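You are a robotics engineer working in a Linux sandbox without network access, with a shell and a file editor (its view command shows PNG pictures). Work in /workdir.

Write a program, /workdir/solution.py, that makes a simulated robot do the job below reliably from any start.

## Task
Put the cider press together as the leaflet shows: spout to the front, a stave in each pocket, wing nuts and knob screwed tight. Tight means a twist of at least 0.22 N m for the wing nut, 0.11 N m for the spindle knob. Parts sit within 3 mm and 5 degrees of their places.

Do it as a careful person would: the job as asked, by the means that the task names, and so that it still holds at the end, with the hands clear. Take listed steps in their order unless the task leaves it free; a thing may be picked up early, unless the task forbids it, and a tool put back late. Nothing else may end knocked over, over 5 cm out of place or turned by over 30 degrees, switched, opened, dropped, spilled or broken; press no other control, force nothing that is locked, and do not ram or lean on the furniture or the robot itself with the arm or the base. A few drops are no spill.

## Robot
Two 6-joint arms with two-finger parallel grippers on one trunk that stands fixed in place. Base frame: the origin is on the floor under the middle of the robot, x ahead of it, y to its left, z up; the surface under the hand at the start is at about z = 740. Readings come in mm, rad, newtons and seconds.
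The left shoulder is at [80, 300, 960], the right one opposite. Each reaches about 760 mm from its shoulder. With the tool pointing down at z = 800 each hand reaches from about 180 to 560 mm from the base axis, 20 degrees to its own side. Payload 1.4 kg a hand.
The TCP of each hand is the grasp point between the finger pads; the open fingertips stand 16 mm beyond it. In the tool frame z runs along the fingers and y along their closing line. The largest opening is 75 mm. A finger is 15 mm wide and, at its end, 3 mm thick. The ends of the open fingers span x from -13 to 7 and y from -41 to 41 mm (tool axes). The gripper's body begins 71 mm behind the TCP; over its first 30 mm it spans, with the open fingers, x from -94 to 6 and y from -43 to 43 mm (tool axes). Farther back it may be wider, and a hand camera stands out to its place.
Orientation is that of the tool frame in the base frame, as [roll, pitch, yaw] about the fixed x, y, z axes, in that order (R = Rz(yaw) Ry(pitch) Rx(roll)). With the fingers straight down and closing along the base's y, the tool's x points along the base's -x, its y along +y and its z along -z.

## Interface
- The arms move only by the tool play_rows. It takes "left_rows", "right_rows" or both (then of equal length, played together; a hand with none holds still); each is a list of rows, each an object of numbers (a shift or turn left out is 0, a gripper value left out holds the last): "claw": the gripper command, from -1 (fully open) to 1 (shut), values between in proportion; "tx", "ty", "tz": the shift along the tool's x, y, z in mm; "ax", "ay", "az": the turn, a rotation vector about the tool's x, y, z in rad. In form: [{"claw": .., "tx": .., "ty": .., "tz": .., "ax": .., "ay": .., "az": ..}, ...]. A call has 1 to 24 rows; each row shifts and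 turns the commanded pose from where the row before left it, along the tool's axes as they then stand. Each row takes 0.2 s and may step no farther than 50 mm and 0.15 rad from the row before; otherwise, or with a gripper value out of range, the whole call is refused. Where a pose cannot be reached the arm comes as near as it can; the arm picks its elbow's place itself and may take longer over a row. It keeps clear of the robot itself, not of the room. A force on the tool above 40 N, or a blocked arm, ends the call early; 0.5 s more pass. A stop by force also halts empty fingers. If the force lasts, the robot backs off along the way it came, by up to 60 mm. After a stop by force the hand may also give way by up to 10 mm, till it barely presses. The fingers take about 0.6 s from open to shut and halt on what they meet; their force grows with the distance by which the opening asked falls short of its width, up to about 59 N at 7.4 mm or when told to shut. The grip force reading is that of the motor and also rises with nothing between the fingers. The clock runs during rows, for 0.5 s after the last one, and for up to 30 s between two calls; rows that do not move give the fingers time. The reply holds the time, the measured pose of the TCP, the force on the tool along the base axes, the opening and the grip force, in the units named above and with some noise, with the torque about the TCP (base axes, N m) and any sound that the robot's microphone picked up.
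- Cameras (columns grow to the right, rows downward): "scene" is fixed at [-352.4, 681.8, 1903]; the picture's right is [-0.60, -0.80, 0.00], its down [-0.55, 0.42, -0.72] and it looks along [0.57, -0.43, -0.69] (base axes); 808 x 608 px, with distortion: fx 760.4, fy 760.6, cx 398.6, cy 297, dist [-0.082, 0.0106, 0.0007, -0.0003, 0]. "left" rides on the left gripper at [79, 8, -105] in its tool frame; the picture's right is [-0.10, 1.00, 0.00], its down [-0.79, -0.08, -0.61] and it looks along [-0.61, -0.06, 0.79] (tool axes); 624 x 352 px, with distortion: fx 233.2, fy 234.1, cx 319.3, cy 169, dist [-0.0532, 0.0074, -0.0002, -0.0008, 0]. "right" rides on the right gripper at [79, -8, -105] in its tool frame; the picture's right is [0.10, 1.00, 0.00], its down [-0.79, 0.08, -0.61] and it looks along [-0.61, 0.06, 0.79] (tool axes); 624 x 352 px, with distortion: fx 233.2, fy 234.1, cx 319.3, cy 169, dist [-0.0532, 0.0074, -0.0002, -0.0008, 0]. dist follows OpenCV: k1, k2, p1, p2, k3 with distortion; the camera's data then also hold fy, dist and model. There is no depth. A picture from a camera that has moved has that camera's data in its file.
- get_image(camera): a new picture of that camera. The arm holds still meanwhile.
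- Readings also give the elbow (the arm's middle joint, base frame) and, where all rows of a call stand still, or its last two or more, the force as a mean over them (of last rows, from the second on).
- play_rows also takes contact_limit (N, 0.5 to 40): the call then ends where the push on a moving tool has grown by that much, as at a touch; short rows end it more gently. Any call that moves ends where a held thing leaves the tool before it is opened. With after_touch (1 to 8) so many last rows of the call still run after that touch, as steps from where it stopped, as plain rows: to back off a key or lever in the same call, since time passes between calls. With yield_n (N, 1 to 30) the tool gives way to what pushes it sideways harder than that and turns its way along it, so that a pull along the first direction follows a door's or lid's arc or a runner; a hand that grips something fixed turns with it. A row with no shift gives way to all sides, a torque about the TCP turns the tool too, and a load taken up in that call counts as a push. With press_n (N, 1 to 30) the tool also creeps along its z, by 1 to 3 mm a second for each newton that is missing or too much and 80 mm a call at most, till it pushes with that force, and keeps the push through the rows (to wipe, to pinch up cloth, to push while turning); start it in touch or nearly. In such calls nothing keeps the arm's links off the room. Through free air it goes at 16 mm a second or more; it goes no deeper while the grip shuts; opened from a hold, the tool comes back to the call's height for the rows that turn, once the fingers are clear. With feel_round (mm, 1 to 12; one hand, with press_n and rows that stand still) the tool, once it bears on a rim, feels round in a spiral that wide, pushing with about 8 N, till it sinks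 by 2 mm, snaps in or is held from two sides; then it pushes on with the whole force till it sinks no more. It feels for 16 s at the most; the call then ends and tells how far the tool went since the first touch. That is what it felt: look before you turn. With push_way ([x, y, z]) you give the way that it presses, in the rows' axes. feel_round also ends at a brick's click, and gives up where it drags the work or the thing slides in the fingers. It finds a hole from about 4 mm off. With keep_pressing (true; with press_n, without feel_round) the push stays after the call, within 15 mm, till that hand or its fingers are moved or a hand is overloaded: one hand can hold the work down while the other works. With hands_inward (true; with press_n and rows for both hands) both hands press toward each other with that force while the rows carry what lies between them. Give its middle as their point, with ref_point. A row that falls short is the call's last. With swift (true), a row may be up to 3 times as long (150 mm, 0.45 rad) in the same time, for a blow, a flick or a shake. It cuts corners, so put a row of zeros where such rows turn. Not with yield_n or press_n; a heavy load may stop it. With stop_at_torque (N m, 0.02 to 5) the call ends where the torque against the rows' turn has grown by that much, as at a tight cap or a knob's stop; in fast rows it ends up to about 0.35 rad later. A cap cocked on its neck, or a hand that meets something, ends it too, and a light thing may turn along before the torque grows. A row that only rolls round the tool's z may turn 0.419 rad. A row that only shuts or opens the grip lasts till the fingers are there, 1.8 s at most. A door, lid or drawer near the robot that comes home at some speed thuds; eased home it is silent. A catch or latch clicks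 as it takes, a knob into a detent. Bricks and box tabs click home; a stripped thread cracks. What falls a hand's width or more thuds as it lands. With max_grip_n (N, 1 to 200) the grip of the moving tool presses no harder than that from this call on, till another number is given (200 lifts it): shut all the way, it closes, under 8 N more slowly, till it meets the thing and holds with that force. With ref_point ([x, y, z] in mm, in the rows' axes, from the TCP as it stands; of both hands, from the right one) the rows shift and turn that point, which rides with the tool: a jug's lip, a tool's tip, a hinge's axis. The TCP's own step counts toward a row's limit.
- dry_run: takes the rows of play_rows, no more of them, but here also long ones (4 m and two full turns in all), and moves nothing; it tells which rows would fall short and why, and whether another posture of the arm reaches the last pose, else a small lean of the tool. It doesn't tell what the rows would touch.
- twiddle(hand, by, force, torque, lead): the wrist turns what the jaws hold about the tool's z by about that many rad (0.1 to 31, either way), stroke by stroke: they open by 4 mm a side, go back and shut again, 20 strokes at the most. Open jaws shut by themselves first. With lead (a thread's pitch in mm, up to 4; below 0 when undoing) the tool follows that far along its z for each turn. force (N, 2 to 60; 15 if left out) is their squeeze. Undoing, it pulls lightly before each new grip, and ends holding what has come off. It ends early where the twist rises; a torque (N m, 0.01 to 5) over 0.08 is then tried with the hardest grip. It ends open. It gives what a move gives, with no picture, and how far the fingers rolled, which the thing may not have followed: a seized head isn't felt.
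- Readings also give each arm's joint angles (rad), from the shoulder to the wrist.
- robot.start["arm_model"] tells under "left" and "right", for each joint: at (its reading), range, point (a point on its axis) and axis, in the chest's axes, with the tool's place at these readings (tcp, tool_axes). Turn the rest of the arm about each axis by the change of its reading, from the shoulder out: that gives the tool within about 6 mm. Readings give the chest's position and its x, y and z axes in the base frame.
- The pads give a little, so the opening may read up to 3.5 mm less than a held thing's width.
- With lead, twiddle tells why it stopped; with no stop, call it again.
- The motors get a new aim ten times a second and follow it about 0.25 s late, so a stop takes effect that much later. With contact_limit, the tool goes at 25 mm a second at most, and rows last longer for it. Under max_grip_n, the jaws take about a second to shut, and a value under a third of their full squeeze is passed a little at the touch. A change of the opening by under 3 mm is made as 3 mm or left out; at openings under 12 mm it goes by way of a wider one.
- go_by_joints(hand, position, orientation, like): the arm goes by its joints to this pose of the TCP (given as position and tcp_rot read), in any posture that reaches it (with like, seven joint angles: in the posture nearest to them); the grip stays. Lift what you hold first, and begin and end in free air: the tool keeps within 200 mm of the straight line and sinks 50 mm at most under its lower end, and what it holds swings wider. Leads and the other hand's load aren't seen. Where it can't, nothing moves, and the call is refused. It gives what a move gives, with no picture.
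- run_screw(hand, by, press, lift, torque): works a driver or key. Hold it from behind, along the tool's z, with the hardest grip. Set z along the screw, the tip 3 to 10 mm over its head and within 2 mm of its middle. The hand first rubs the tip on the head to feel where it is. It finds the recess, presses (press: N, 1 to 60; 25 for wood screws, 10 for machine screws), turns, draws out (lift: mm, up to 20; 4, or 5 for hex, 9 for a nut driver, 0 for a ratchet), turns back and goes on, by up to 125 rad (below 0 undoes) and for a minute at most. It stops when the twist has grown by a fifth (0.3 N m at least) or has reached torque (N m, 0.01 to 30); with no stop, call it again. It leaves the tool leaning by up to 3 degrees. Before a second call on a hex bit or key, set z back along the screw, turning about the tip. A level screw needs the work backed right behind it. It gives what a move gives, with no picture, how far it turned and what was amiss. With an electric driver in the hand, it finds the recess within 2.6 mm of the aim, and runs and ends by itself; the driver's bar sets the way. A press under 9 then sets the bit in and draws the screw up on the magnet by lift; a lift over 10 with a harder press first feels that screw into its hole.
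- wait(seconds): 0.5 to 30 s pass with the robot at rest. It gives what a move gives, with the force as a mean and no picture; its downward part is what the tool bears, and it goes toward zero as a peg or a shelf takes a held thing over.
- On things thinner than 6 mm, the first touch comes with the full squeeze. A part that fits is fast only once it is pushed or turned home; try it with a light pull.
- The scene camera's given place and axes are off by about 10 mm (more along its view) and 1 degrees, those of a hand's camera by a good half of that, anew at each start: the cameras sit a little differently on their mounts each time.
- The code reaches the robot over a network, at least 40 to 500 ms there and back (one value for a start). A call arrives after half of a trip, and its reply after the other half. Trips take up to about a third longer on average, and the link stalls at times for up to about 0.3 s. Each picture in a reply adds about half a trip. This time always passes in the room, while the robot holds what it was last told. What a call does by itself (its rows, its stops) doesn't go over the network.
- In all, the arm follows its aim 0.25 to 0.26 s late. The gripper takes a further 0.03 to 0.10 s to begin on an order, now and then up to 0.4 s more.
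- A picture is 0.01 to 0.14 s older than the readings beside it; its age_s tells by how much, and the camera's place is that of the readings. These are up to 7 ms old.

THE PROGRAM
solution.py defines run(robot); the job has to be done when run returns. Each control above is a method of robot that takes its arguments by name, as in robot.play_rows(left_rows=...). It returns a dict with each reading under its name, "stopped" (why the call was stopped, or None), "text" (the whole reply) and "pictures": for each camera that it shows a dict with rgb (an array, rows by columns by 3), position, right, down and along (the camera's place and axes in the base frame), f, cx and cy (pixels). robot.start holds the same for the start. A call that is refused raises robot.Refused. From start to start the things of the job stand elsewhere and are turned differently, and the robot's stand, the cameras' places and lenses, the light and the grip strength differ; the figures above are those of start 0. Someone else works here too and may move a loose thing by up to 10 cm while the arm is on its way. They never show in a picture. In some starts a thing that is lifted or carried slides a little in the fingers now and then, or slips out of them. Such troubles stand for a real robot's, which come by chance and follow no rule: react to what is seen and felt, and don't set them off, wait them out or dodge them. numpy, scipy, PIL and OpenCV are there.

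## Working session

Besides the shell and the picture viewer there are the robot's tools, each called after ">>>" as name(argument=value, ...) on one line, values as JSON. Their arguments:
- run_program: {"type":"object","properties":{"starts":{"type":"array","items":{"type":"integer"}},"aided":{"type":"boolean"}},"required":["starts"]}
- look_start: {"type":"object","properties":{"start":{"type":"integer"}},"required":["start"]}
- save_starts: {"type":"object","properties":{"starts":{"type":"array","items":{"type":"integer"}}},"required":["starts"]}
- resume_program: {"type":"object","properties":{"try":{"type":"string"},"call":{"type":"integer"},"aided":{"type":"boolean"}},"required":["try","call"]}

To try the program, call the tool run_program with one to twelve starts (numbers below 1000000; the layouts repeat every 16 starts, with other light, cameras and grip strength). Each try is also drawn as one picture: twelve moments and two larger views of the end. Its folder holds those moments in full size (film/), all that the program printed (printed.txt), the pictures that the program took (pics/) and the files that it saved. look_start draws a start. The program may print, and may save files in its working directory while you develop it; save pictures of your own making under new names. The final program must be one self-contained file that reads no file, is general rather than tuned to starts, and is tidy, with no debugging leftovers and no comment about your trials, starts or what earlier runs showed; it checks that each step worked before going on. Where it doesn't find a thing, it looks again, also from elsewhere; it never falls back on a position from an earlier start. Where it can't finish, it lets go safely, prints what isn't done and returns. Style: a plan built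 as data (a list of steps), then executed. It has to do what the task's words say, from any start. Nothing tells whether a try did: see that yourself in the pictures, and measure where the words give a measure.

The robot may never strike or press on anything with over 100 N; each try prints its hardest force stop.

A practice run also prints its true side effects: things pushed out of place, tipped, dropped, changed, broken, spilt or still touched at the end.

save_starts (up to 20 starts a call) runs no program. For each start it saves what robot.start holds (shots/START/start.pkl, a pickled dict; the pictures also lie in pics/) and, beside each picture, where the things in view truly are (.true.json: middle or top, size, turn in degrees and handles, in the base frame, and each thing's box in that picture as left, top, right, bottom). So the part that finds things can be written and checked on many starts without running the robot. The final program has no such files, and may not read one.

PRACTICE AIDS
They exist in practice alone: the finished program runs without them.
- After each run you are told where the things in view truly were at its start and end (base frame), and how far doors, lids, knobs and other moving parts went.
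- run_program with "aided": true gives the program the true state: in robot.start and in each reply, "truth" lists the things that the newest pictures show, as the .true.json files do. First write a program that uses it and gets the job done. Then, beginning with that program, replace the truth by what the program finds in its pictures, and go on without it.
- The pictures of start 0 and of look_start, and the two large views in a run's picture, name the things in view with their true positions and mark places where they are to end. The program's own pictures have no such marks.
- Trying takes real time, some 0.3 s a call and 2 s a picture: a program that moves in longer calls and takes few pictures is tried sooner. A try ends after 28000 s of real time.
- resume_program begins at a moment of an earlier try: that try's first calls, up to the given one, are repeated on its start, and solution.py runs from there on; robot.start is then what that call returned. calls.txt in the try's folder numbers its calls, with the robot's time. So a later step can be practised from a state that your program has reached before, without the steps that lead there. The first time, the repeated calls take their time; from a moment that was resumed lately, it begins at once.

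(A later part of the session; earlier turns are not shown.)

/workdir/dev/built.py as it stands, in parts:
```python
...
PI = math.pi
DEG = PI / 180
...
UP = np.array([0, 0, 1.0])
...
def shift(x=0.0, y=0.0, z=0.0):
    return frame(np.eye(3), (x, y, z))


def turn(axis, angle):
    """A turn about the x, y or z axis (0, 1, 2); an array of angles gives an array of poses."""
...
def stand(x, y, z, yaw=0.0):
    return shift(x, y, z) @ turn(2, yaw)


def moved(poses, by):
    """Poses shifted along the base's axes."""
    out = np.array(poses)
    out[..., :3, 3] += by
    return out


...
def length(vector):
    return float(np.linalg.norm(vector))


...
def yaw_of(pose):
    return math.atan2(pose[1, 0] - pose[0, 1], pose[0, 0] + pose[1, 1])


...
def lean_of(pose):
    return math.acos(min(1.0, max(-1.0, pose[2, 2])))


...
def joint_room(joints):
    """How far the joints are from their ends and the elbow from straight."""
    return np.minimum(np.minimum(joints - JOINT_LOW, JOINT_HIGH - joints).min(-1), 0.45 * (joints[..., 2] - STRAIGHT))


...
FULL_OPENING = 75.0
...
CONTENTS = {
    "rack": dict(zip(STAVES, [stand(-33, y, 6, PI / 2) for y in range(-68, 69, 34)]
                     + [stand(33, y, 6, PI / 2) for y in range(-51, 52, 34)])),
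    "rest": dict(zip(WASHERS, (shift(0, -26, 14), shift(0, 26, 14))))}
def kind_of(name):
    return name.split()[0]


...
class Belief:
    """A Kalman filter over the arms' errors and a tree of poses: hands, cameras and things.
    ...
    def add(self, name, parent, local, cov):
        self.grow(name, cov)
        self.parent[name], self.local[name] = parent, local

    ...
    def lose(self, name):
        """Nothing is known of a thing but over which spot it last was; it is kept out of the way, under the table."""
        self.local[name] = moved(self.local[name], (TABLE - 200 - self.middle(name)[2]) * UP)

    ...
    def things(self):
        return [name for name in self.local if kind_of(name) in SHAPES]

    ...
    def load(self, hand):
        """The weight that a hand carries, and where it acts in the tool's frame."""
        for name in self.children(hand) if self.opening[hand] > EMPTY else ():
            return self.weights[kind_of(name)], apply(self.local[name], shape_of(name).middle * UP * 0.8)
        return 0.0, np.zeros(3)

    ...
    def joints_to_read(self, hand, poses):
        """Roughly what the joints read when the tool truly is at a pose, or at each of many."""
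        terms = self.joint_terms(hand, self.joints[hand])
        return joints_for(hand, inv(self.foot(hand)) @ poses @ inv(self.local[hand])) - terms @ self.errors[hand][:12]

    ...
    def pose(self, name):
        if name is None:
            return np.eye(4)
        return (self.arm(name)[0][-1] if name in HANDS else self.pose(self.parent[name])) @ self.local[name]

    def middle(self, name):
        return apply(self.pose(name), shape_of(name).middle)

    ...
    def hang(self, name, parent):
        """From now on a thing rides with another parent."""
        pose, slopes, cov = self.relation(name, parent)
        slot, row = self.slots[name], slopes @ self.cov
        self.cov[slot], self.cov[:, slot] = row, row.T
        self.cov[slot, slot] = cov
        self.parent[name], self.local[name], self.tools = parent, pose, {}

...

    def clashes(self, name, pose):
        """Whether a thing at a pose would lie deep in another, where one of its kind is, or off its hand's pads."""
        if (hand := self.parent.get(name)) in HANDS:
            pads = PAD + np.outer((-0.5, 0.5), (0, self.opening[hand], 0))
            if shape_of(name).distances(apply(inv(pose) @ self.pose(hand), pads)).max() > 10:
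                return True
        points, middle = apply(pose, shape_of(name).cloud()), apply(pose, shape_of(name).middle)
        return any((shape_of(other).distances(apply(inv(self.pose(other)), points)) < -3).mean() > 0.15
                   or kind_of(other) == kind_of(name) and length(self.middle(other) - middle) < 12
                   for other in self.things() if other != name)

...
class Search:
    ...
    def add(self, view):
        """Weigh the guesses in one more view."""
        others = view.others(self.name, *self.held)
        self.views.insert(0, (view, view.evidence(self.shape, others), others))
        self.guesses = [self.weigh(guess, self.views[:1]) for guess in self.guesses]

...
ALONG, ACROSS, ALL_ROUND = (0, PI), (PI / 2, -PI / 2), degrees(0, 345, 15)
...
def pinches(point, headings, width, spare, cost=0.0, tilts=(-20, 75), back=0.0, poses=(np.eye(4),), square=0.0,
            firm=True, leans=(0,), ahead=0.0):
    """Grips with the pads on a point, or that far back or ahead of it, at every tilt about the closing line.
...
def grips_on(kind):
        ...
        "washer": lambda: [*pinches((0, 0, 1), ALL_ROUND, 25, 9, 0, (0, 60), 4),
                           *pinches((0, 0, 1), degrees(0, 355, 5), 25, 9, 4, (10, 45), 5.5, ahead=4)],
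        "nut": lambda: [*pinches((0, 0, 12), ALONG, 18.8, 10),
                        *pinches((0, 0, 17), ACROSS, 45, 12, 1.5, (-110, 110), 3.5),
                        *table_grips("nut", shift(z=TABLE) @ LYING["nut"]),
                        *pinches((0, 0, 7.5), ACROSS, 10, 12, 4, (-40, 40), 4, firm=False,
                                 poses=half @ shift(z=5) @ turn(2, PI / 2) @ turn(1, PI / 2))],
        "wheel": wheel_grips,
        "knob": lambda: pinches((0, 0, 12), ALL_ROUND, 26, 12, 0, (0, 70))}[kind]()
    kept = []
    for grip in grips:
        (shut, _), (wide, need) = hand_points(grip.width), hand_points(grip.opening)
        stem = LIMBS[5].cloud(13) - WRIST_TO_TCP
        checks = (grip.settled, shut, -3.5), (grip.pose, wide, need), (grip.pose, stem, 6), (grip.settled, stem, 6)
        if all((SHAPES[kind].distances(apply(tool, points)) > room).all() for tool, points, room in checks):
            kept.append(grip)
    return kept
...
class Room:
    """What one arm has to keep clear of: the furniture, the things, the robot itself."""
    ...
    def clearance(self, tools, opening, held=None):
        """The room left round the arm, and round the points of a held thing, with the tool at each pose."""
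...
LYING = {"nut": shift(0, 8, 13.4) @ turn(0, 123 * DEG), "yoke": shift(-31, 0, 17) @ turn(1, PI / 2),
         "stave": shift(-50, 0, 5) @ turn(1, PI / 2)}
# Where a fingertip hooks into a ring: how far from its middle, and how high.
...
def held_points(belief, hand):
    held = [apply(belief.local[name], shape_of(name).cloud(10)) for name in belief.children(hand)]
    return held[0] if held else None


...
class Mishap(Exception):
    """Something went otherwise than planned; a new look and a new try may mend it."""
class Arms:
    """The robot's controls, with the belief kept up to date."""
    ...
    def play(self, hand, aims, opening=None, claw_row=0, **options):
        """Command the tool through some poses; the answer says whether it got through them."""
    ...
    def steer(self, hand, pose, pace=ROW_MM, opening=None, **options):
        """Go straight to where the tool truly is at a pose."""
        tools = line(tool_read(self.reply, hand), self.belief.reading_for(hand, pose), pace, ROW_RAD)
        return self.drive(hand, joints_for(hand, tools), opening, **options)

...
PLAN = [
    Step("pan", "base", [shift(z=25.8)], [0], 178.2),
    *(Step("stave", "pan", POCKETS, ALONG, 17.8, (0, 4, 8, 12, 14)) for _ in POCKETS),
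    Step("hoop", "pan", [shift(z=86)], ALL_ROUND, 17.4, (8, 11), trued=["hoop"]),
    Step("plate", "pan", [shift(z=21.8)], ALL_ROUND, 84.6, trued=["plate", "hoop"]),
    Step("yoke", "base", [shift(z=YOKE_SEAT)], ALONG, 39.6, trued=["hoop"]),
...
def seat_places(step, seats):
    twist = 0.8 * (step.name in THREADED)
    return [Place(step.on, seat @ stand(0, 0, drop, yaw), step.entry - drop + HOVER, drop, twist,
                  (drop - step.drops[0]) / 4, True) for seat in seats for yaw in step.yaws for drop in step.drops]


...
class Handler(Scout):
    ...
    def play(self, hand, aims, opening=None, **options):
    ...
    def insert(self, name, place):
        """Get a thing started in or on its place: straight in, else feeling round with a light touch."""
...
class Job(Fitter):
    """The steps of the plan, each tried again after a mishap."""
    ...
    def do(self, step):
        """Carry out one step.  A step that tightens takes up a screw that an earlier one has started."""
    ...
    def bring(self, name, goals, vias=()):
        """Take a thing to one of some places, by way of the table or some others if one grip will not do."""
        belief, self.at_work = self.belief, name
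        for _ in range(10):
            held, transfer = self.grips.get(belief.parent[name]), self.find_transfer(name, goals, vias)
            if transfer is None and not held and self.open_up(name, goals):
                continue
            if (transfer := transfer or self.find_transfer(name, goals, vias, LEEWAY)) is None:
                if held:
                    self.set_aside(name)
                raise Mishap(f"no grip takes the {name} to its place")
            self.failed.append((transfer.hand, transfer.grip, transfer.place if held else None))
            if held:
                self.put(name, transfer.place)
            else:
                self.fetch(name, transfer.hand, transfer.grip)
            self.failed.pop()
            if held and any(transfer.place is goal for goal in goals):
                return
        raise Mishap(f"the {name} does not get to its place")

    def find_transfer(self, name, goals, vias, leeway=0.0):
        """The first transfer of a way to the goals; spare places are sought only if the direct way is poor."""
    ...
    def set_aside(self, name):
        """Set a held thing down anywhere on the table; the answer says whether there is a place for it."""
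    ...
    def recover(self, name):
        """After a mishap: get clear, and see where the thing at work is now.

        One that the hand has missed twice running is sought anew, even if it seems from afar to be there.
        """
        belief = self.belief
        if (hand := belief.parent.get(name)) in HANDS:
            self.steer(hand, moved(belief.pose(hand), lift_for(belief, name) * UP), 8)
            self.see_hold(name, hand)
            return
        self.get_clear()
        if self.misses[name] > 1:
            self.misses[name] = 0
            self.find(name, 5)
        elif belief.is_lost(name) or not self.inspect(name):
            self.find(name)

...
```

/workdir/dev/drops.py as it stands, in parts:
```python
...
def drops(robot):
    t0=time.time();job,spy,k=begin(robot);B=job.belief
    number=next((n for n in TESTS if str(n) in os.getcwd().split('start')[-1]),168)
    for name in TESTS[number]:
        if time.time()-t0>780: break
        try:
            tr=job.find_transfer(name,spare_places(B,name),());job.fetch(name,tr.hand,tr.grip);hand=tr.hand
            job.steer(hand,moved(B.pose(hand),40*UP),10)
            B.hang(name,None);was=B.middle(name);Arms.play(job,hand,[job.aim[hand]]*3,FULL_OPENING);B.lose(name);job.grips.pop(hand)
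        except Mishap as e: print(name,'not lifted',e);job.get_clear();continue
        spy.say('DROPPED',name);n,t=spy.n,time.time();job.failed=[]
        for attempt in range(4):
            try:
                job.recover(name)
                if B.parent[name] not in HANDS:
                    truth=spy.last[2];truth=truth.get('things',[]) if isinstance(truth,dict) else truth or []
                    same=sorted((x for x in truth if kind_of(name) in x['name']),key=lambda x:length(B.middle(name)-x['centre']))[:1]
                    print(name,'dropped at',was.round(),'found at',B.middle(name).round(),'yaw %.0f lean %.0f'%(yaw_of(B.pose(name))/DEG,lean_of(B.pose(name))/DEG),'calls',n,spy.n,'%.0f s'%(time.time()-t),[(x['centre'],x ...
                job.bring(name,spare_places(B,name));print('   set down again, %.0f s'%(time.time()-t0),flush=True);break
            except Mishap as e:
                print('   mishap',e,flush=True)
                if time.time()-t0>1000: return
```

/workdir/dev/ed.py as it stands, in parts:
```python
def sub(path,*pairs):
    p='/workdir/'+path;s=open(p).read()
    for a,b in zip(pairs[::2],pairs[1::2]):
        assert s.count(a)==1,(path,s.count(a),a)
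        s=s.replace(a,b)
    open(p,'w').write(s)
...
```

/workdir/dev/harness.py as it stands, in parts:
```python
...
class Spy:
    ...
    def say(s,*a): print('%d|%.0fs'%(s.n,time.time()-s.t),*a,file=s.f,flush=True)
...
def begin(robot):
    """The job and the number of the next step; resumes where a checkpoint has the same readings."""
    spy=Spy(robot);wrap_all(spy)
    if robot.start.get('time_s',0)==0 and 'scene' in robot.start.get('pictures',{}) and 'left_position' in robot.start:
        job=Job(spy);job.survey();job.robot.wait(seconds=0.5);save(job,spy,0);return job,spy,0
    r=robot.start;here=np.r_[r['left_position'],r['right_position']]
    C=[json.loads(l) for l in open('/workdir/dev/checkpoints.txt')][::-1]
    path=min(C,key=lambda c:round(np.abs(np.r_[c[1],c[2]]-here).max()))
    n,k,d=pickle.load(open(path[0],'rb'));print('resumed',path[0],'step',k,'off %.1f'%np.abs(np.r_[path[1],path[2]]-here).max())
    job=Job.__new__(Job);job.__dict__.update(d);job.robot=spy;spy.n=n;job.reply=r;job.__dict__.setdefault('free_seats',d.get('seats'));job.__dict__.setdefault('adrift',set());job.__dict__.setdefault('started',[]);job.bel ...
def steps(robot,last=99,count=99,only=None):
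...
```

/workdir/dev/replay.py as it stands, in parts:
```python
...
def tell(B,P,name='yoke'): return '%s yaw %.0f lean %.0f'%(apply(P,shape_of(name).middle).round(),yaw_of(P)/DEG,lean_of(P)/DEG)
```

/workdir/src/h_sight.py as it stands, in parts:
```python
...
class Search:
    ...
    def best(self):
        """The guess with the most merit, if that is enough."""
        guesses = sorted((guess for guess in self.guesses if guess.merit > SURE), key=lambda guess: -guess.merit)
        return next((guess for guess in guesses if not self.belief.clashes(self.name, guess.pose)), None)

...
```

```bash
cd /workdir && cat > dev/drops2.py <<'EOF'
"""Practice: a shortened assembly in which things are dropped on purpose."""
from harness import *
def plan(*names): return [next(s for s in PLAN if s.name==n)._replace(trued=()) for n in names]
A=(plan('yoke','wheel','knob','washer'),['knob','washer']);Bp=(plan('pan','stave','stave','plate'),['stave','stave','plate'])
TESTS={160:A,163:A,168:A,161:Bp,165:Bp,170:Bp}
def drops(robot):
    t0=time.time();job,spy,k=begin(robot);B=job.belief
    number=next((n for n in TESTS if str(n) in os.getcwd().split('start')[-1]),168);steps,todo=TESTS[number];todo=list(todo);dropped=set()
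    fetch,recover=job.fetch,job.recover
    def fetch2(name,hand,grip):
        if time.time()-t0>1500: raise TimeoutError
        fetch(name,hand,grip)
        if kind_of(name) in todo and name not in dropped:
            todo.remove(kind_of(name));dropped.add(name);T=moved(B.pose(hand),40*UP)
            if name in ('knob','plate'):
                c=[T@turn(1,a*DEG) for a in ((55,-55,40,-40) if name=='knob' else (35,-35))];c=[x for x in c if joint_room(B.joints_to_read(hand,x))>.1 and Room(B,hand).clearance(x[None],75,held_points(B,hand))[0]>5]
                job.steer(hand,T,10);T=c[0] if c else T
            job.steer(hand,T,10)
            B.hang(name,None);print(name,'dropped at',B.middle(name).round(),flush=True);Arms.play(job,hand,[job.aim[hand]]*3,FULL_OPENING);B.lose(name);spy.say('DROPPED',name)
            raise Mishap('dropped on purpose')
    def recover2(name):
        if time.time()-t0>1500: raise TimeoutError
        n,t=spy.n,time.time();recover(name)
        truth=spy.last[2];truth=truth.get('things',[]) if isinstance(truth,dict) else truth or []
        same=sorted((x for x in truth if kind_of(name) in x['name']),key=lambda x:length(B.middle(name)-x['centre']))[:1]
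        print('  ',name,B.parent[name],'at',B.middle(name).round(),'yaw %.0f lean %.0f'%(yaw_of(B.pose(name))/DEG,lean_of(B.pose(name))/DEG),'calls',n,spy.n,'%.0f s'%(time.time()-t),[(x['centre'],x['yaw'],x['tilt']) for x in same],flush=True)
    job.fetch,job.recover=fetch2,recover2
    try:
        for step in steps:
            job.do(step);print('done',step.name,'%.0f s'%(time.time()-t0),flush=True)
    except (Mishap,TimeoutError) as e: print('ended',repr(e))
EOF
cat > solution.py <<'EOF'
import sys;sys.path.insert(0,'/workdir/dev')
from drops2 import drops
def run(robot): drops(robot)
EOF
cd dev && python -c "import drops2"
```

```text
(no output)
```

>>> run_program(starts=[168,160,161,163,165,170], aided=true)

```text
start 168: the program ran to its end; ended at 404 s after 149 calls; force stops 0; side effects: none; picture: runs/058_start168/film.png
truly, at the start (base frame, mm): juice pan middle [410.0, -226.0, 752.0], turned -81.0 degrees; oak stave middle [333.0, 405.0, 796.0], turned -89.0 degrees; oak stave middle [334.0, 371.0, 796.0], turned -89.0 degrees; oak stave middle [334.0, 337.0, 796.0], turned -89.0 degrees; oak stave middle [335.0, 303.0, 796.0], turned -89.0 degrees; oak stave middle [335.0, 269.0, 796.0], turned -89.0 degrees; oak stave middle [400.0, 389.0, 796.0], turned -89.0 degrees; oak stave middle [400.0, 355.0, 796.0], turned -89.0 degrees; oak stave middle [401.0, 321.0, 796.0], turned -89.0 degrees; oak stave middle [401.0, 287.0, 796.0], turned -89.0 degrees; basket hoop middle [565.0, 359.0, 750.0], turned -113.0 degrees; pressing plate middle [477.0, 557.0, 790.0], turned -158.0 degrees; press yoke middle [713.0, 161.0, 791.0], turned 146.0 degrees; post washer middle [342.0, 110.0, 755.0], turned -103.0 degrees;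 post washer middle [330.0, 60.0, 755.0], turned -103.0 degrees; hand wheel middle [613.0, -140.0, 746.0], turned 61.0 degrees
truly, at the end (base frame, mm): juice pan middle [410.0, -226.0, 752.0], turned -81.0 degrees; oak stave middle [333.0, 405.0, 796.0], turned -89.0 degrees; oak stave middle [334.0, 371.0, 796.0], turned -89.0 degrees; oak stave middle [334.0, 337.0, 796.0], turned -89.0 degrees; oak stave middle [335.0, 303.0, 796.0], turned -89.0 degrees; oak stave middle [335.0, 269.0, 796.0], turned -89.0 degrees; oak stave middle [400.0, 355.0, 796.0], turned -89.0 degrees; oak stave middle [401.0, 321.0, 796.0], turned -89.0 degrees; oak stave middle [401.0, 287.0, 796.0], turned -89.0 degrees; basket hoop middle [565.0, 359.0, 750.0], turned -113.0 degrees; press yoke middle [495.0, 101.0, 949.0], turned 90.0 degrees; post washer middle [342.0, 110.0, 755.0], turned -103.0 degrees; post washer middle [330.0, 60.0, 755.0], turned -103.0 degrees; hand wheel middle [495.0, 100.0, 984.0], turned 92.0 degrees; wing nut middle [377.0, 210.0, 751.0], turned -99.0 degrees; wing nut middle [348.0, -17.0, 749.0], turned -158.0 degrees
done yoke 369 s
done wheel 548 s
knob dropped at [ 579. -362.  812.]
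245 s: dropped on purpose
   knob None at [ 662. -428.  753.] yaw 31 lean 89 calls 108 117 43 s [([661.0, -427.0, 753.0], 120.0, 90)]
270 s: no grip takes the knob to its place
   knob None at [ 662. -428.  753.] yaw 31 lean 90 calls 117 120 23 s []
287 s: no grip takes the knob to its place
   knob None at [ 662. -428.  753.] yaw 31 lean 90 calls 120 124 24 s [([661.0, -427.0, 753.0], 120.0, 90)]
304 s: no grip takes the knob to its place
   knob None at [ 662. -428.  753.] yaw 31 lean 90 calls 124 129 24 s []
320 s: no grip takes the knob to its place
   knob None at [ 662. -428.  753.] yaw 31 lean 90 calls 129 133 30 s [([661.0, -427.0, 753.0], 120.0, 90)]
338 s: no grip takes the knob to its place
   knob None at [ 662. -428.  753.] yaw 31 lean 90 calls 133 136 22 s []
353 s: no grip takes the knob to its place
   knob None at [ 662. -428.  753.] yaw 31 lean 90 calls 136 139 24 s [([661.0, -427.0, 753.0], 120.0, 90)]
368 s: no grip takes the knob to its place
   knob None at [ 662. -428.  753.] yaw 31 lean 90 calls 139 144 26 s []
387 s: no grip takes the knob to its place
   knob None at [ 662. -428.  753.] yaw 31 lean 90 calls 144 149 22 s [([661.0, -427.0, 753.0], 120.0, 90)]
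403 s: no grip takes the knob to its place
ended Mishap('the knob is not in its place')

start 160: the program ran to its end; ended at 663 s after 292 calls; force stops 0; side effects: none; picture: runs/058_start160/film.png
truly, at the start (base frame, mm): juice pan middle [364.0, -302.0, 752.0], turned 85.0 degrees; oak stave middle [307.0, 337.0, 796.0], turned -96.0 degrees; oak stave middle [303.0, 303.0, 796.0], turned -96.0 degrees; oak stave middle [300.0, 269.0, 796.0], turned -96.0 degrees; oak stave middle [296.0, 235.0, 796.0], turned -96.0 degrees; oak stave middle [293.0, 201.0, 796.0], turned -96.0 degrees; oak stave middle [371.0, 313.0, 796.0], turned -96.0 degrees; oak stave middle [367.0, 279.0, 796.0], turned -96.0 degrees; oak stave middle [364.0, 245.0, 796.0], turned -96.0 degrees; oak stave middle [360.0, 211.0, 796.0], turned -96.0 degrees; basket hoop middle [613.0, 237.0, 750.0], turned 102.0 degrees; pressing plate middle [519.0, 449.0, 790.0], turned 140.0 degrees; press yoke middle [679.0, 59.0, 792.0], turned -178.0 degrees; post washer middle [309.0, 16.0, 755.0], turned -79.0 degrees; post washer middle [319.0, -35.0, 755.0], turned -79.0 degrees; hand wheel middle [545.0, -217.0, 746.0], turned -88.0 degrees
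truly, at the end (base frame, mm): juice pan middle [364.0, -302.0, 752.0], turned 84.0 degrees; oak stave middle [307.0, 337.0, 796.0], turned -96.0 degrees; oak stave middle [303.0, 303.0, 796.0], turned -96.0 degrees; oak stave middle [300.0, 269.0, 796.0], turned -96.0 degrees; oak stave middle [296.0, 235.0, 796.0], turned -96.0 degrees; oak stave middle [293.0, 201.0, 796.0], turned -96.0 degrees; oak stave middle [371.0, 313.0, 796.0], turned -96.0 degrees; oak stave middle [367.0, 279.0, 796.0], turned -96.0 degrees; oak stave middle [364.0, 245.0, 796.0], turned -96.0 degrees; oak stave middle [360.0, 211.0, 796.0], turned -96.0 degrees; basket hoop middle [613.0, 237.0, 750.0], turned 102.0 degrees; pressing plate middle [519.0, 449.0, 790.0], turned 140.0 degrees; press yoke middle [445.0, 1.0, 949.0], turned 90.0 degrees; hand wheel middle [445.0, 1.0, 984.0], turned -92.0 degrees; spindle knob middle [445.0, 1.0, 1004.0], turned 56.0 degrees; yoke cradle middle [582.0, 0.0, 754.0], turned -90.0 degrees
done yoke 488 s
done wheel 589 s
knob dropped at [ 508. -365.  809.]
244 s: dropped on purpose
   knob None at [ 382. -398.  751.] yaw 3 lean 0 calls 102 113 57 s [([383.0, -397.0, 751.0], -9.0, 0)]
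done knob 1570 s
ended TimeoutError()

start 161: the program ran to its end; ended at 730 s after 231 calls; force stops 0; side effects: none; picture: runs/058_start161/film.png
truly, at the start (base frame, mm): juice pan middle [348.0, -293.0, 752.0], turned -75.0 degrees; oak stave middle [326.0, 320.0, 796.0], turned -106.0 degrees; oak stave middle [316.0, 288.0, 796.0], turned -106.0 degrees; oak stave middle [307.0, 255.0, 796.0], turned -106.0 degrees; oak stave middle [297.0, 222.0, 796.0], turned -106.0 degrees; oak stave middle [288.0, 190.0, 796.0], turned -106.0 degrees; oak stave middle [384.0, 286.0, 796.0], turned -106.0 degrees; oak stave middle [375.0, 253.0, 796.0], turned -106.0 degrees; oak stave middle [365.0, 220.0, 796.0], turned -106.0 degrees; oak stave middle [356.0, 188.0, 796.0], turned -106.0 degrees; basket hoop middle [581.0, 267.0, 750.0], turned 58.0 degrees; pressing plate middle [449.0, 450.0, 790.0], turned -172.0 degrees; press yoke middle [698.0, -4.0, 757.0], turned -90.0 degrees; post washer middle [283.0, 25.0, 755.0], turned -94.0 degrees; post washer middle [279.0, -27.0, 755.0], turned -94.0 degrees; hand wheel middle [575.0, -254.0, 746.0], turned -71.0 degrees
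truly, at the end (base frame, mm): juice pan middle [432.0, -1.0, 778.0], turned -90.0 degrees; oak stave middle [326.0, 320.0, 796.0], turned -106.0 degrees; oak stave middle [316.0, 288.0, 796.0], turned -106.0 degrees; oak stave middle [307.0, 255.0, 796.0], turned -106.0 degrees; oak stave middle [297.0, 222.0, 796.0], turned -106.0 degrees; oak stave middle [487.0, -37.0, 820.0], turned 141.0 degrees; oak stave middle [347.0, 296.0, 782.0], turned -102.0 degrees; oak stave middle [375.0, 253.0, 796.0], turned -106.0 degrees; oak stave middle [365.0, 220.0, 796.0], turned -106.0 degrees; oak stave middle [356.0, 188.0, 796.0], turned -106.0 degrees; basket hoop middle [581.0, 267.0, 750.0], turned 58.0 degrees; pressing plate middle [449.0, 450.0, 790.0], turned -172.0 degrees; press yoke middle [698.0, -4.0, 757.0], turned -90.0 degrees; post washer middle [283.0, 25.0, 755.0], turned -94.0 degrees; post washer middle [279.0, -27.0, 755.0], turned -94.0 degrees; hand wheel middle [575.0, -254.0, 746.0], turned -71.0 degrees
done pan 470 s
stave 1 dropped at [288. 188. 865.]
215 s: dropped on purpose
   stave 1 None at [286. 190. 796.] yaw 72 lean 0 calls 76 85 51 s [([288.0, 190.0, 796.0], -106.0, 0)]
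done stave 727 s
stave 9 dropped at [387. 287. 867.]
322 s: dropped on purpose
   stave 9 None at [344. 298. 777.] yaw 168 lean 90 calls 125 135 60 s [([347.0, 296.0, 782.0], -102.0, 90)]
354 s: no grip takes the stave 9 to its place
   stave 9 None at [340. 200. 809.] yaw 73 lean 8 calls 135 146 76 s [([356.0, 188.0, 796.0], -106.0, 0)]
418 s: the hand has no room at the stave 9
   stave 9 None at [363. 301. 763.] yaw -11 lean 90 calls 151 178 164 s [([347.0, 296.0, 782.0], -102.0, 90)]
515 s: no grip takes the stave 9 to its place
   stave 9 None at [367. 311. 761.] yaw -14 lean 90 calls 178 181 23 s [([347.0, 296.0, 782.0], -102.0, 90)]
534 s: no grip takes the stave 9 to its place
   stave 9 None at [367. 311. 761.] yaw -15 lean 90 calls 181 183 19 s [([347.0, 296.0, 782.0], -102.0, 90)]
548 s: no grip takes the stave 9 to its place
   stave 9 None at [316. 305. 806.] yaw 83 lean 3 calls 183 226 285 s [([316.0, 288.0, 796.0], -106.0, 0)]
730 s: the stave 9 is not where it was
ended TimeoutError()

start 163: the program ran to its end; ended at 668 s after 299 calls; force stops 0; side effects: none; picture: runs/058_start163/film.png
truly, at the start (base frame, mm): juice pan middle [359.0, -318.0, 752.0], turned -98.0 degrees; oak stave middle [363.0, 375.0, 796.0], turned -98.0 degrees; oak stave middle [358.0, 341.0, 796.0], turned -98.0 degrees; oak stave middle [353.0, 308.0, 796.0], turned -98.0 degrees; oak stave middle [348.0, 274.0, 796.0], turned -98.0 degrees; oak stave middle [343.0, 240.0, 796.0], turned -98.0 degrees; oak stave middle [426.0, 348.0, 796.0], turned -98.0 degrees; oak stave middle [421.0, 315.0, 796.0], turned -98.0 degrees; oak stave middle [416.0, 281.0, 796.0], turned -98.0 degrees; oak stave middle [411.0, 248.0, 796.0], turned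 -98.0 degrees; basket hoop middle [566.0, 237.0, 750.0], turned -2.0 degrees; pressing plate middle [625.0, 397.0, 790.0], turned -100.0 degrees; press yoke middle [692.0, 3.0, 791.0], turned 117.0 degrees; post washer middle [324.0, 47.0, 755.0], turned -100.0 degrees; post washer middle [315.0, -5.0, 755.0], turned -100.0 degrees; hand wheel middle [613.0, -254.0, 746.0], turned -73.0 degrees
truly, at the end (base frame, mm): juice pan middle [359.0, -318.0, 752.0], turned -98.0 degrees; oak stave middle [363.0, 375.0, 796.0], turned -98.0 degrees; oak stave middle [358.0, 341.0, 796.0], turned -98.0 degrees; oak stave middle [353.0, 308.0, 796.0], turned -98.0 degrees; oak stave middle [348.0, 274.0, 796.0], turned -98.0 degrees; oak stave middle [343.0, 240.0, 796.0], turned -98.0 degrees; oak stave middle [426.0, 348.0, 796.0], turned -98.0 degrees; oak stave middle [421.0, 315.0, 796.0], turned -98.0 degrees; oak stave middle [416.0, 281.0, 796.0], turned -98.0 degrees; oak stave middle [411.0, 248.0, 796.0], turned -98.0 degrees; basket hoop middle [566.0, 237.0, 750.0], turned -2.0 degrees; pressing plate middle [625.0, 397.0, 790.0], turned -100.0 degrees; press yoke middle [445.0, 0.0, 949.0], turned 90.0 degrees; post washer middle [324.0, 47.0, 755.0], turned -100.0 degrees; post washer middle [444.0, 102.0, 943.0], turned -149.0 degrees; hand wheel middle [445.0, 0.0, 984.0], turned -93.0 degrees
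done yoke 343 s
done wheel 416 s
knob dropped at [ 608. -395.  811.]
189 s: dropped on purpose
   knob None at [ 620. -408.  751.] yaw 1 lean 0 calls 83 93 57 s []
done knob 1292 s
washer 2 dropped at [318.  -4. 813.]
588 s: dropped on purpose
   washer 2 rest at [318.  -2. 755.] yaw 171 lean 4 calls 264 273 41 s [([313.0, -2.0, 755.0], -99.0, 0)]
done washer 1525 s

start 165: the program ran to its end; ended at 807 s after 294 calls; force stops 0; side effects: none; picture: runs/058_start165/film.png
truly, at the start (base frame, mm): juice pan middle [506.0, -291.0, 752.0], turned -73.0 degrees; oak stave middle [440.0, 420.0, 796.0], turned -82.0 degrees; oak stave middle [445.0, 386.0, 796.0], turned -82.0 degrees; oak stave middle [450.0, 352.0, 796.0], turned -82.0 degrees; oak stave middle [455.0, 319.0, 796.0], turned -82.0 degrees; oak stave middle [460.0, 285.0, 796.0], turned -82.0 degrees; oak stave middle [507.0, 412.0, 796.0], turned -82.0 degrees; oak stave middle [512.0, 379.0, 796.0], turned -82.0 degrees; oak stave middle [517.0, 345.0, 796.0], turned -82.0 degrees; oak stave middle [522.0, 312.0, 796.0], turned -82.0 degrees; basket hoop middle [747.0, 327.0, 750.0], turned -85.0 degrees; pressing plate middle [801.0, 493.0, 790.0], turned -81.0 degrees; press yoke middle [754.0, 185.0, 792.0], turned 176.0 degrees; post washer middle [452.0, 77.0, 755.0], turned -81.0 degrees; post washer middle [460.0, 26.0, 755.0], turned -81.0 degrees; hand wheel middle [732.0, -147.0, 746.0], turned -62.0 degrees
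truly, at the end (base frame, mm): juice pan middle [583.0, 100.0, 778.0], turned -90.0 degrees; oak stave middle [440.0, 420.0, 796.0], turned -82.0 degrees; oak stave middle [650.0, 101.0, 820.0], turned 1.0 degrees; oak stave middle [450.0, 352.0, 796.0], turned -82.0 degrees; oak stave middle [637.0, 136.0, 820.0], turned -140.0 degrees; oak stave middle [460.0, 285.0, 796.0], turned -82.0 degrees; oak stave middle [507.0, 412.0, 796.0], turned -82.0 degrees; oak stave middle [512.0, 379.0, 796.0], turned -82.0 degrees; oak stave middle [517.0, 345.0, 796.0], turned -82.0 degrees; oak stave middle [522.0, 312.0, 796.0], turned -82.0 degrees; basket hoop middle [747.0, 327.0, 750.0], turned -85.0 degrees; pressing plate middle [801.0, 493.0, 790.0], turned -81.0 degrees; press yoke middle [603.0, 542.0, 791.0], turned -171.0 degrees; post washer middle [452.0, 77.0, 755.0], turned -81.0 degrees; post washer middle [460.0, 26.0, 755.0], turned -81.0 degrees; hand wheel middle [732.0, -147.0, 746.0], turned -62.0 degrees
done pan 616 s
stave 2 dropped at [456. 319. 864.]
303 s: dropped on purpose
   stave 2 None at [456. 320. 795.] yaw 100 lean 1 calls 102 110 52 s [([455.0, 319.0, 796.0], -82.0, 0)]
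done stave 996 s
stave 4 dropped at [446. 386. 862.]
466 s: dropped on purpose
   stave 4 None at [596. 538. 763.] yaw 7 lean 92 calls 175 187 63 s [([507.0, 412.0, 796.0], -82.0, 0)]
504 s: no grip takes the stave 4 to its place
   stave 4 None at [601. 542. 763.] yaw 8 lean 92 calls 187 190 21 s [([507.0, 412.0, 796.0], -82.0, 0)]
519 s: no grip takes the stave 4 to its place
   stave 4 None at [602. 541. 763.] yaw 10 lean 91 calls 190 193 21 s [([507.0, 412.0, 796.0], -82.0, 0)]
535 s: no grip takes the stave 4 to its place
   stave 4 None at [602. 541. 763.] yaw 10 lean 91 calls 193 198 24 s [([507.0, 412.0, 796.0], -82.0, 0)]
554 s: no grip takes the stave 4 to its place
   stave 4 None at [602. 541. 763.] yaw 10 lean 91 calls 198 201 18 s [([507.0, 412.0, 796.0], -82.0, 0)]
569 s: no grip takes the stave 4 to its place
   stave 4 None at [603. 541. 763.] yaw 9 lean 91 calls 201 204 17 s [([507.0, 412.0, 796.0], -82.0, 0)]
583 s: no grip takes the stave 4 to its place
   stave 4 None at [603. 542. 763.] yaw 9 lean 91 calls 204 206 16 s [([507.0, 412.0, 796.0], -82.0, 0)]
596 s: no grip takes the stave 4 to its place
   stave 4 None at [447. 384. 790.] yaw 99 lean 0 calls 206 219 75 s [([445.0, 386.0, 796.0], -81.0, 0)]
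done stave 1695 s
ended TimeoutError()

start 170: the program ran to its end; ended at 511 s after 147 calls; force stops 0; side effects: none; picture: runs/058_start170/film.png
truly, at the start (base frame, mm): juice pan middle [365.0, -324.0, 752.0], turned -90.0 degrees; oak stave middle [314.0, 321.0, 796.0], turned -90.0 degrees; oak stave middle [314.0, 287.0, 796.0], turned -90.0 degrees; oak stave middle [314.0, 253.0, 796.0], turned -90.0 degrees; oak stave middle [314.0, 219.0, 796.0], turned -90.0 degrees; oak stave middle [313.0, 185.0, 796.0], turned -90.0 degrees; oak stave middle [380.0, 303.0, 796.0], turned -90.0 degrees; oak stave middle [380.0, 269.0, 796.0], turned -90.0 degrees; oak stave middle [380.0, 235.0, 796.0], turned -90.0 degrees; oak stave middle [380.0, 201.0, 796.0], turned -90.0 degrees; basket hoop middle [534.0, 262.0, 750.0], turned -96.0 degrees; pressing plate middle [549.0, 430.0, 790.0], turned 133.0 degrees; press yoke middle [673.0, 54.0, 791.0], turned 93.0 degrees; post washer middle [300.0, 6.0, 755.0], turned -74.0 degrees; post washer middle [314.0, -44.0, 755.0], turned -74.0 degrees; hand wheel middle [548.0, -225.0, 746.0], turned -107.0 degrees
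truly, at the end (base frame, mm): juice pan middle [434.0, 0.0, 778.0], turned -90.0 degrees; oak stave middle [314.0, 321.0, 796.0], turned -90.0 degrees; oak stave middle [314.0, 287.0, 796.0], turned -90.0 degrees; oak stave middle [314.0, 253.0, 796.0], turned -90.0 degrees; oak stave middle [314.0, 219.0, 796.0], turned -90.0 degrees; oak stave middle [271.0, 188.0, 776.0], turned -86.0 degrees; oak stave middle [380.0, 304.0, 796.0], turned -90.0 degrees; oak stave middle [380.0, 270.0, 796.0], turned -90.0 degrees; oak stave middle [380.0, 236.0, 796.0], turned -90.0 degrees; oak stave middle [380.0, 202.0, 796.0], turned -90.0 degrees; basket hoop middle [534.0, 262.0, 750.0], turned -96.0 degrees; pressing plate middle [549.0, 430.0, 790.0], turned 133.0 degrees; press yoke middle [673.0, 54.0, 791.0], turned 93.0 degrees; post washer middle [300.0, 6.0, 755.0], turned -74.0 degrees; post washer middle [314.0, -44.0, 755.0], turned -74.0 degrees; hand wheel middle [548.0, -225.0, 746.0], turned -107.0 degrees
done pan 499 s
stave 1 dropped at [318. 183. 855.]
237 s: dropped on purpose
   stave 1 None at [345. 188. 768.] yaw -3 lean 89 calls 83 93 62 s [([380.0, 202.0, 796.0], -90.0, 0)]
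272 s: no grip takes the stave 1 to its place
   stave 1 None at [344. 183. 759.] yaw -7 lean 91 calls 93 95 22 s [([380.0, 202.0, 796.0], -90.0, 0)]
288 s: no grip takes the stave 1 to its place
   stave 1 None at [346. 183. 760.] yaw -6 lean 93 calls 95 97 23 s [([380.0, 202.0, 796.0], -90.0, 0)]
304 s: no grip takes the stave 1 to its place
   stave 1 None at [345. 183. 760.] yaw -6 lean 93 calls 97 99 19 s [([380.0, 202.0, 796.0], -90.0, 0)]
316 s: no grip takes the stave 1 to its place
   stave 1 None at [345. 183. 761.] yaw -5 lean 92 calls 99 102 33 s [([380.0, 202.0, 796.0], -90.0, 0)]
337 s: no grip takes the stave 1 to its place
   stave 1 None at [345. 183. 761.] yaw -5 lean 92 calls 102 105 34 s [([380.0, 202.0, 796.0], -90.0, 0)]
358 s: no grip takes the stave 1 to its place
   stave 1 None at [313. 217. 814.] yaw 91 lean 1 calls 105 129 166 s [([314.0, 219.0, 796.0], -90.0, 0)]
472 s: the stave 1 has moved
   stave 1 None at [314. 252. 810.] yaw 90 lean 2 calls 133 135 7 s [([314.0, 253.0, 796.0], -90.0, 0)]
492 s: the stave 1 has moved
   stave 1 None at [349. 260. 798.] yaw 77 lean 5 calls 140 144 18 s [([380.0, 270.0, 796.0], -90.0, 0)]
511 s: the stave 1 has moved
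ended Mishap('the stave is not in its place')
```

```bash
cd /workdir; grep -h "slipped" runs/0[3-5][0-9]_*/printed.txt | grep -v purpose | sed 's/.*the \([a-z]*\).*slipped.*/\1/' | sort | uniq -c; for f in $(grep -l "slipped" runs/0[3-5][0-9]_*/printed.txt); do echo $f $(grep -A2 slipped $f | cut -c1-70 | tr '\n' '|'); done; ls -d runs/04[5-9]* runs/05[0-5]* | wc -l; grep -n -A28 "DROPPED stave 4" runs/058_start165/log.txt | grep -v " play \| lag " | cut -c1-170;  grep -A60 "DROPPED stave" runs/058_start170/log.txt | grep "settle\|stave 1\|INSPECT" | cut -c1-170; grep "settle" runs/058_start16[15]/log.txt | grep stave | cut -c1-170
```

```text
      3 hoop
     12 nut
      3 pan
      2 plate
      5 yoke
runs/040_start101/printed.txt pan: the pan has slipped out of the fingers|pan: the pan has slipped out of the fingers|pan: the fingers closed to 1.3 mm on the pan|step 0 pan done: call 174 (156 calls, 419 s)|--|plate: the plate has slipped out of the fingers|step 11 plate done: call 547 (47 calls, 103 s)|step 12 yoke done: call 578 (31 calls, 64 s)|
runs/040_start103/printed.txt hoop: the hoop has slipped out of the fingers|step 10 hoop done: call 404 (51 calls, 176 s)|plate: the plate has slipped out of the fingers|step 11 plate done: call 457 (53 calls, 131 s)|step 12 yoke done: call 486 (29 calls, 87 s)|--|nut: the nut 2 has slipped out of the fingers|nut: the nut 2 has slipped out of the fingers|nut: the hand has no room at the nut 2|step 16 MISHAP the nut is not in its place|
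runs/040_start107/printed.txt nut: the nut 2 has slipped out of the fingers|step 15 nut done: call 572 (107 calls, 360 s)|nut: the hand has no room at the nut 1|--|nut: the nut 1 has slipped out of the fingers|nut: the nut 1 does not get to its place|nut: the nut 1 does not get to its place|--|nut: the nut 1 has slipped out of the fingers|nut: the nut 1 does not get to its place|step 16 MISHAP the nut is not in its place|
runs/040_start110/printed.txt pan: the pan has slipped out of the fingers|step 0 pan done: call 84 (66 calls, 179 s)|step 1 stave done: call 114 (30 calls, 111 s)|
runs/043_start103/printed.txt nut: the nut 2 has slipped out of the fingers|nut: the fingers closed to 10.1 mm on the nut 2|nut: the fingers closed to 0.0 mm on the nut 2|
runs/045_start114/printed.txt hoop: the hoop has slipped out of the fingers|step 10 hoop done: call 394 (46 calls, 288 s)|plate: the plate does not sit right|
runs/045_start117/printed.txt yoke: the yoke has slipped out of the fingers|step 12 yoke done: call 537 (49 calls, 310 s)|step 13 washer done: call 562 (25 calls, 194 s)|
runs/045_start126/printed.txt nut: the nut 2 has slipped out of the fingers|nut: the nut 2 is nowhere to be seen|step 15 nut done: call 654 (173 calls, 1168 s)|
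runs/052_start154/printed.txt nut: the nut 1 has slipped out of the fingers|step 15 nut done: call 730 (192 calls, 820 s)|step 16 nut done: call 875 (145 calls, 512 s)|
runs/053_start146/printed.txt 1150 s: the nut 2 has slipped out of the fingers|step 15 nut done: call 569 (31 calls, 116 s)|1190 s: the left arm finds no free path|
runs/053_start153/printed.txt 954 s: the yoke has slipped out of the fingers|step 12 yoke done: call 561 (88 calls, 353 s)|step 13 washer done: call 588 (27 calls, 113 s)|
runs/053_start155/printed.txt 876 s: the hoop has slipped out of the fingers|step 10 hoop done: call 444 (57 calls, 266 s)|step 11 plate done: call 480 (36 calls, 121 s)|--|1319 s: the nut 2 has slipped out of the fingers|Traceback (most recent call last):| File "<frozen runpy>", line 203, in _run_module_as_main|
runs/053_start158/printed.txt 102 s: the yoke has slipped out of the fingers|178 s: the yoke has slipped out of the fingers|step 0 pan done: call 95 (77 calls, 477 s)|step 1 stave done: call 123 (28 calls, 186 s)|
runs/055_start168/printed.txt 908 s: the yoke has slipped out of the fingers|958 s: the yoke is not where it was|978 s: the yoke is not where it was|
runs/055_start170/printed.txt 1216 s: the nut 1 has slipped out of the fingers|2242 s: the press is put together|
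runs/055_start173/printed.txt 1266 s: the nut 2 has slipped out of the fingers|3163 s: the press is put together|
53
508:175|1040s DROPPED stave 4
509-175|1040s MISHAP dropped on purpose
511-176|1043s FIND stave 4
515-179|1056s        L rack ok sup 0.80 seen 163 sur 3 [0.7 0.4 0.7] [-0.1 -0.1  0. ]
516-179|1056s        L base ok sup 0.70 seen 64 sur 1 [ 0.2  0.1 -0.1] [-0.   0.1  0.1]
517-179|1056s        L yoke ok sup 0.68 seen 148 sur 3 [-0.4 -0.3  0.5] [-0.   0.3 -0.1]
523-184|1077s        R base ok sup 0.78 seen 220 sur 8 [0.8 1.1 1.8] [ 0.2 -0.1  0. ]
524-184|1077s        R rack ok sup 0.92 seen 168 sur 1 [0.3 0.1 0.4] [ 0.1 -0.1 -0.1]
525-184|1078s        R hoop ok sup 0.60 seen 236 sur 2 [-0.  -0.5 -0.3] [ 0.  -0.   0.6]
526-184|1081s       settle stave 4 2 39rack[461. 287. 796.] 38rack[446. 387. 795.] 32rack[524. 313. 795.]
527-184|1081s        R stave 4 NO sup 0.00 seen 0 sur 0
528-184|1081s INSPECT stave 4
532-187|1103s        L yoke ok sup 0.69 seen 239 sur 3 [-0.5  0.1 -0.5] [-0.  -0.3 -0.3]
533-187|1103s        L base ok sup 0.59 seen 37 sur 1 [-0.5  0.  -0.8] [ 0.1  0.1 -0. ]
534-187|1103s        L stave 9 ok sup 0.85 seen 94 sur 3 [ 0.1 -0.1  0.2] [-0.  -0.   1.3]
535-187|1103s        L stave 4 ok sup 0.71 seen 24 sur 9 [-12.8  -2.7  -9.8] [ -0.2   3.4 -11.9]
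536-187|1109s MISHAP no grip takes the stave 4 to its place
83|595s DROPPED stave 1
84|596s FIND stave 1
90|636s       settle stave 1 2 31rack[380. 235. 795.] 27rack[314. 287. 795.] 25rack[314. 252. 796.]
90|636s        R stave 1 ok sup 0.56 seen 113 sur 17 [-0.2 -0.7 -1.5] [ 0.4 -1.   4.2]
90|636s INSPECT stave 1
93|656s        L stave 1 ok sup 0.55 seen 29 sur 7 [3.2 6.3 9.6] [-1.4 -0.2 -7. ]
93|667s MISHAP no grip takes the stave 1 to its place
93|667s INSPECT stave 1
95|689s        L stave 1 ok sup 0.95 seen 40 sur 6 [ 7.9 -4.1 -1. ] [ 0.9  1.7 -0.3]
95|698s MISHAP no grip takes the stave 1 to its place
95|698s INSPECT stave 1
97|721s        L stave 1 ok sup 0.97 seen 12 sur 11 [-2.5  0.1  2.5] [-0.1  1.3  0.7]
97|728s MISHAP no grip takes the stave 1 to its place
97|728s INSPECT stave 1
99|747s        L stave 1 ok sup 0.60 seen 32 sur 4 [-0.4 -0.1 -0.3] [ 0.3 -0.3  1.4]
99|759s MISHAP no grip takes the stave 1 to its place
99|759s INSPECT stave 1
102|792s        L stave 1 ok sup 0.49 seen 38 sur 3 [ 1.1 -0.1  0.1] [ 0.  -1.9  1.7]
102|804s MISHAP no grip takes the stave 1 to its place
102|804s INSPECT stave 1
runs/058_start161/log.txt:83|601s       settle stave 1 2 50[285. 187. 802.] 48rack[286. 189. 798.] 48[285. 188. 802.]
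runs/058_start161/log.txt:132|833s       settle stave 9 2 26rack[374. 254. 795.] 22rack[365. 221. 796.] 17rack[306. 256. 795.]
runs/058_start161/log.txt:144|936s       settle stave 9 2 28rack[375. 257. 795.] 22rack[316. 289. 796.] 20rack[298. 225. 796.]
runs/058_start161/log.txt:158|1021s       settle stave 9 2 26rack[297. 225. 796.] 17pan[488. -34. 819.] 16rack[356. 191. 795.]
runs/058_start161/log.txt:166|1067s       settle stave 9 3 41rack[297. 225. 795.] 36rack[356. 191. 795.] 26rack[317. 291. 795.]
runs/058_start161/log.txt:172|1111s       settle stave 9 4 48rack[357. 191. 795.] 43rack[298. 225. 794.] 32rack[317. 291. 795.]
runs/058_start161/log.txt:192|1271s       settle stave 9 2 24rack[297. 224. 795.] 22rack[375. 255. 796.] 20[297. 224. 793.]
runs/058_start161/log.txt:199|1327s       settle stave 9 3 38rack[297. 224. 795.] 33rack[317. 289. 795.] 32rack[365. 221. 796.]
runs/058_start161/log.txt:205|1363s       settle stave 9 4 48rack[297. 224. 795.] 47rack[356. 188. 797.] 44rack[365. 221. 796.]
runs/058_start161/log.txt:216|1430s       settle stave 9 5 57rack[297. 224. 795.] 54rack[355. 188. 797.] 49rack[326. 322. 795.]
runs/058_start161/log.txt:224|1480s       settle stave 9 6 65rack[356. 189. 796.] 61rack[365. 222. 796.] 57rack[297. 224. 795.]
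runs/058_start165/log.txt:107|733s       settle stave 2 2 47[456. 318. 796.] 46rack[456. 320. 796.] 46[456. 319. 796.]
runs/058_start165/log.txt:184|1081s       settle stave 4 2 39rack[461. 287. 796.] 38rack[446. 387. 795.] 32rack[524. 313. 795.]
runs/058_start165/log.txt:213|1308s       settle stave 4 2 30[447. 383. 790.] 28rack[515. 381. 797.] 27[446. 382. 790.]
```

```bash
cd /workdir/dev && python - <<'EOF'
from replay import *
V=pickle.load(open('/workdir/runs/058_start165/v0184.pkl','rb'));B=Belief();B.__dict__.update(V['belief']);B.tools={}
for dz in (0,-.5,-1,-2): print('own pocket, dz',dz,B.clashes('stave 4',B.pose('rack')@CONTENTS['rack']['stave 4']@shift(z=dz)))
from ed import *
sub('src/f_belief.py','''    def clashes(self, name, pose):
        """Whether a thing at a pose would lie deep in another, where one of its kind is, or off its hand's pads."""''','''    def clashes(self, name, pose, holder=None):
        """Whether a thing at a pose would lie deep in any but its holder, where its like is, or off its hand's pads."""''',
'for other in self.things() if other != name)','for other in self.things() if other not in (name, holder))')
sub('src/h_sight.py','''        return next((guess for guess in guesses if not self.belief.clashes(self.name, guess.pose)), None)''','''        return next((guess for guess in guesses if not self.belief.clashes(self.name, guess.pose, guess.parent)), None)''')
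sub('src/q_job.py','''                    self.set_aside(name)
                raise Mishap(f"no grip''','''                    self.set_aside(name)
                self.misses[name] += 1
                raise Mishap(f"no grip''',
'''One that the hand has missed twice running is sought anew, even if it seems from afar to be there.''','''One that the hand has twice running failed to get at is sought anew, even if it seems from afar to be there.''')
sub('src/j_plan.py','''         "stave": shift(-50, 0, 5) @ turn(1, PI / 2)}''','''         "stave": shift(-50, 0, 5) @ turn(1, PI / 2), "knob": shift(-11, 0, 13) @ turn(1, PI / 2)}''')
sub('src/i_grips.py','''        "knob": lambda: pinches((0, 0, 12), ALL_ROUND, 26, 12, 0, (0, 70))}[kind]()''','''        "knob": lambda: [*pinches((0, 0, 12), ALL_ROUND, 26, 12, 0, (0, 70)),
                         *pinches((0, 0, 7), ALL_ROUND, 26, 12, 4, (80, 150), firm=False)]}[kind]()''')
sub('dev/harness.py',"job.__dict__.setdefault('started',[]);","job.__dict__.setdefault('started',[]);job.__dict__.setdefault('misses',collections.Counter());")
EOF
python build.py; awk 'length>120' built.py; grep -n "RESTS\[" built.py; cat > t100.py <<'EOF'
from replay import *
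V=pickle.load(open('/workdir/runs/058_start168/v0149.pkl','rb'));B=Belief();B.__dict__.update(V['belief']);B.tools={};B.cov=B.cov.astype(float)
job=Job.__new__(Job);job.belief,job.grips,job.failed=B,{},[]
step=PLAN[-1];goals=seat_places(step,step.seats)
for k in range(4):
    t=time.time();f=job.find_transfer('knob',goals,())
    if not f: print('none');break
    P=B.pose(f.place.parent)@f.place.pose;T=B.pose('knob')@f.grip.pose
    print(f.hand,'cost %.1f'%f.cost,'firm',f.grip.firm,'toolz',T[:3,2].round(2).tolist(),'to',f.place.parent,tell(B,P,'knob'),'%.0fs'%(time.time()-t))
    if f.place.final: break
    B.local['knob']=P
B.local['knob']=stand(572,-361,740,0);t=time.time();f=job.find_transfer('knob',goals,());print('upright',f.hand,f.cost,f.grip.firm,f.place.parent,'%.0fs'%(time.time()-t))
EOF
ulimit -v 2500000; OMP_NUM_THREADS=1 python t100.py
```

```text
own pocket, dz 0 False
own pocket, dz -0.5 True
own pocket, dz -1 True
own pocket, dz -2 True
1055:RESTS["leaflet"] = [(np.eye(4), 0, spread((12, 12, 2), (0.5, 1, 12)))]
1056:RESTS["nut"].append((shift(0, 5, 9.4) @ turn(0, PI / 2), 2 * PI, spread((12, 2, 12), (30, 12, 30))))
1057:RESTS["stave"].append((shift(-50, 0, 4.6) @ turn(1, PI / 2), PI, spread((0.5, 12, 12), (12, 0.5, 0.5))))
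1058:RESTS["plate"].append((shift(-30, 0, 49.4) @ turn(1, 111 * DEG), 2 * PI, spread((4.5, 12, 11), (12, 1, 4))))
1059:RESTS["yoke"] = [(shift(z=4), PI, spread((12, 12, 6), (8, 3, 12))),
1287:        self.rests = [*RESTS[self.kind], *more_rests]
2503:                belief.loosen(name, RESTS[kind_of(name)][-1][2] / 4)
right cost 24.2 firm False toolz [0.55, 0.33, -0.77] to None [ 523. -355.  753.] yaw 80 lean 90 6s
right cost 3.5 firm True toolz [-0.06, -0.34, -0.94] to yoke [ 497.  101. 1009.] yaw 60 lean 0 1s
upright right 19.45988576664638 True None 8s
```

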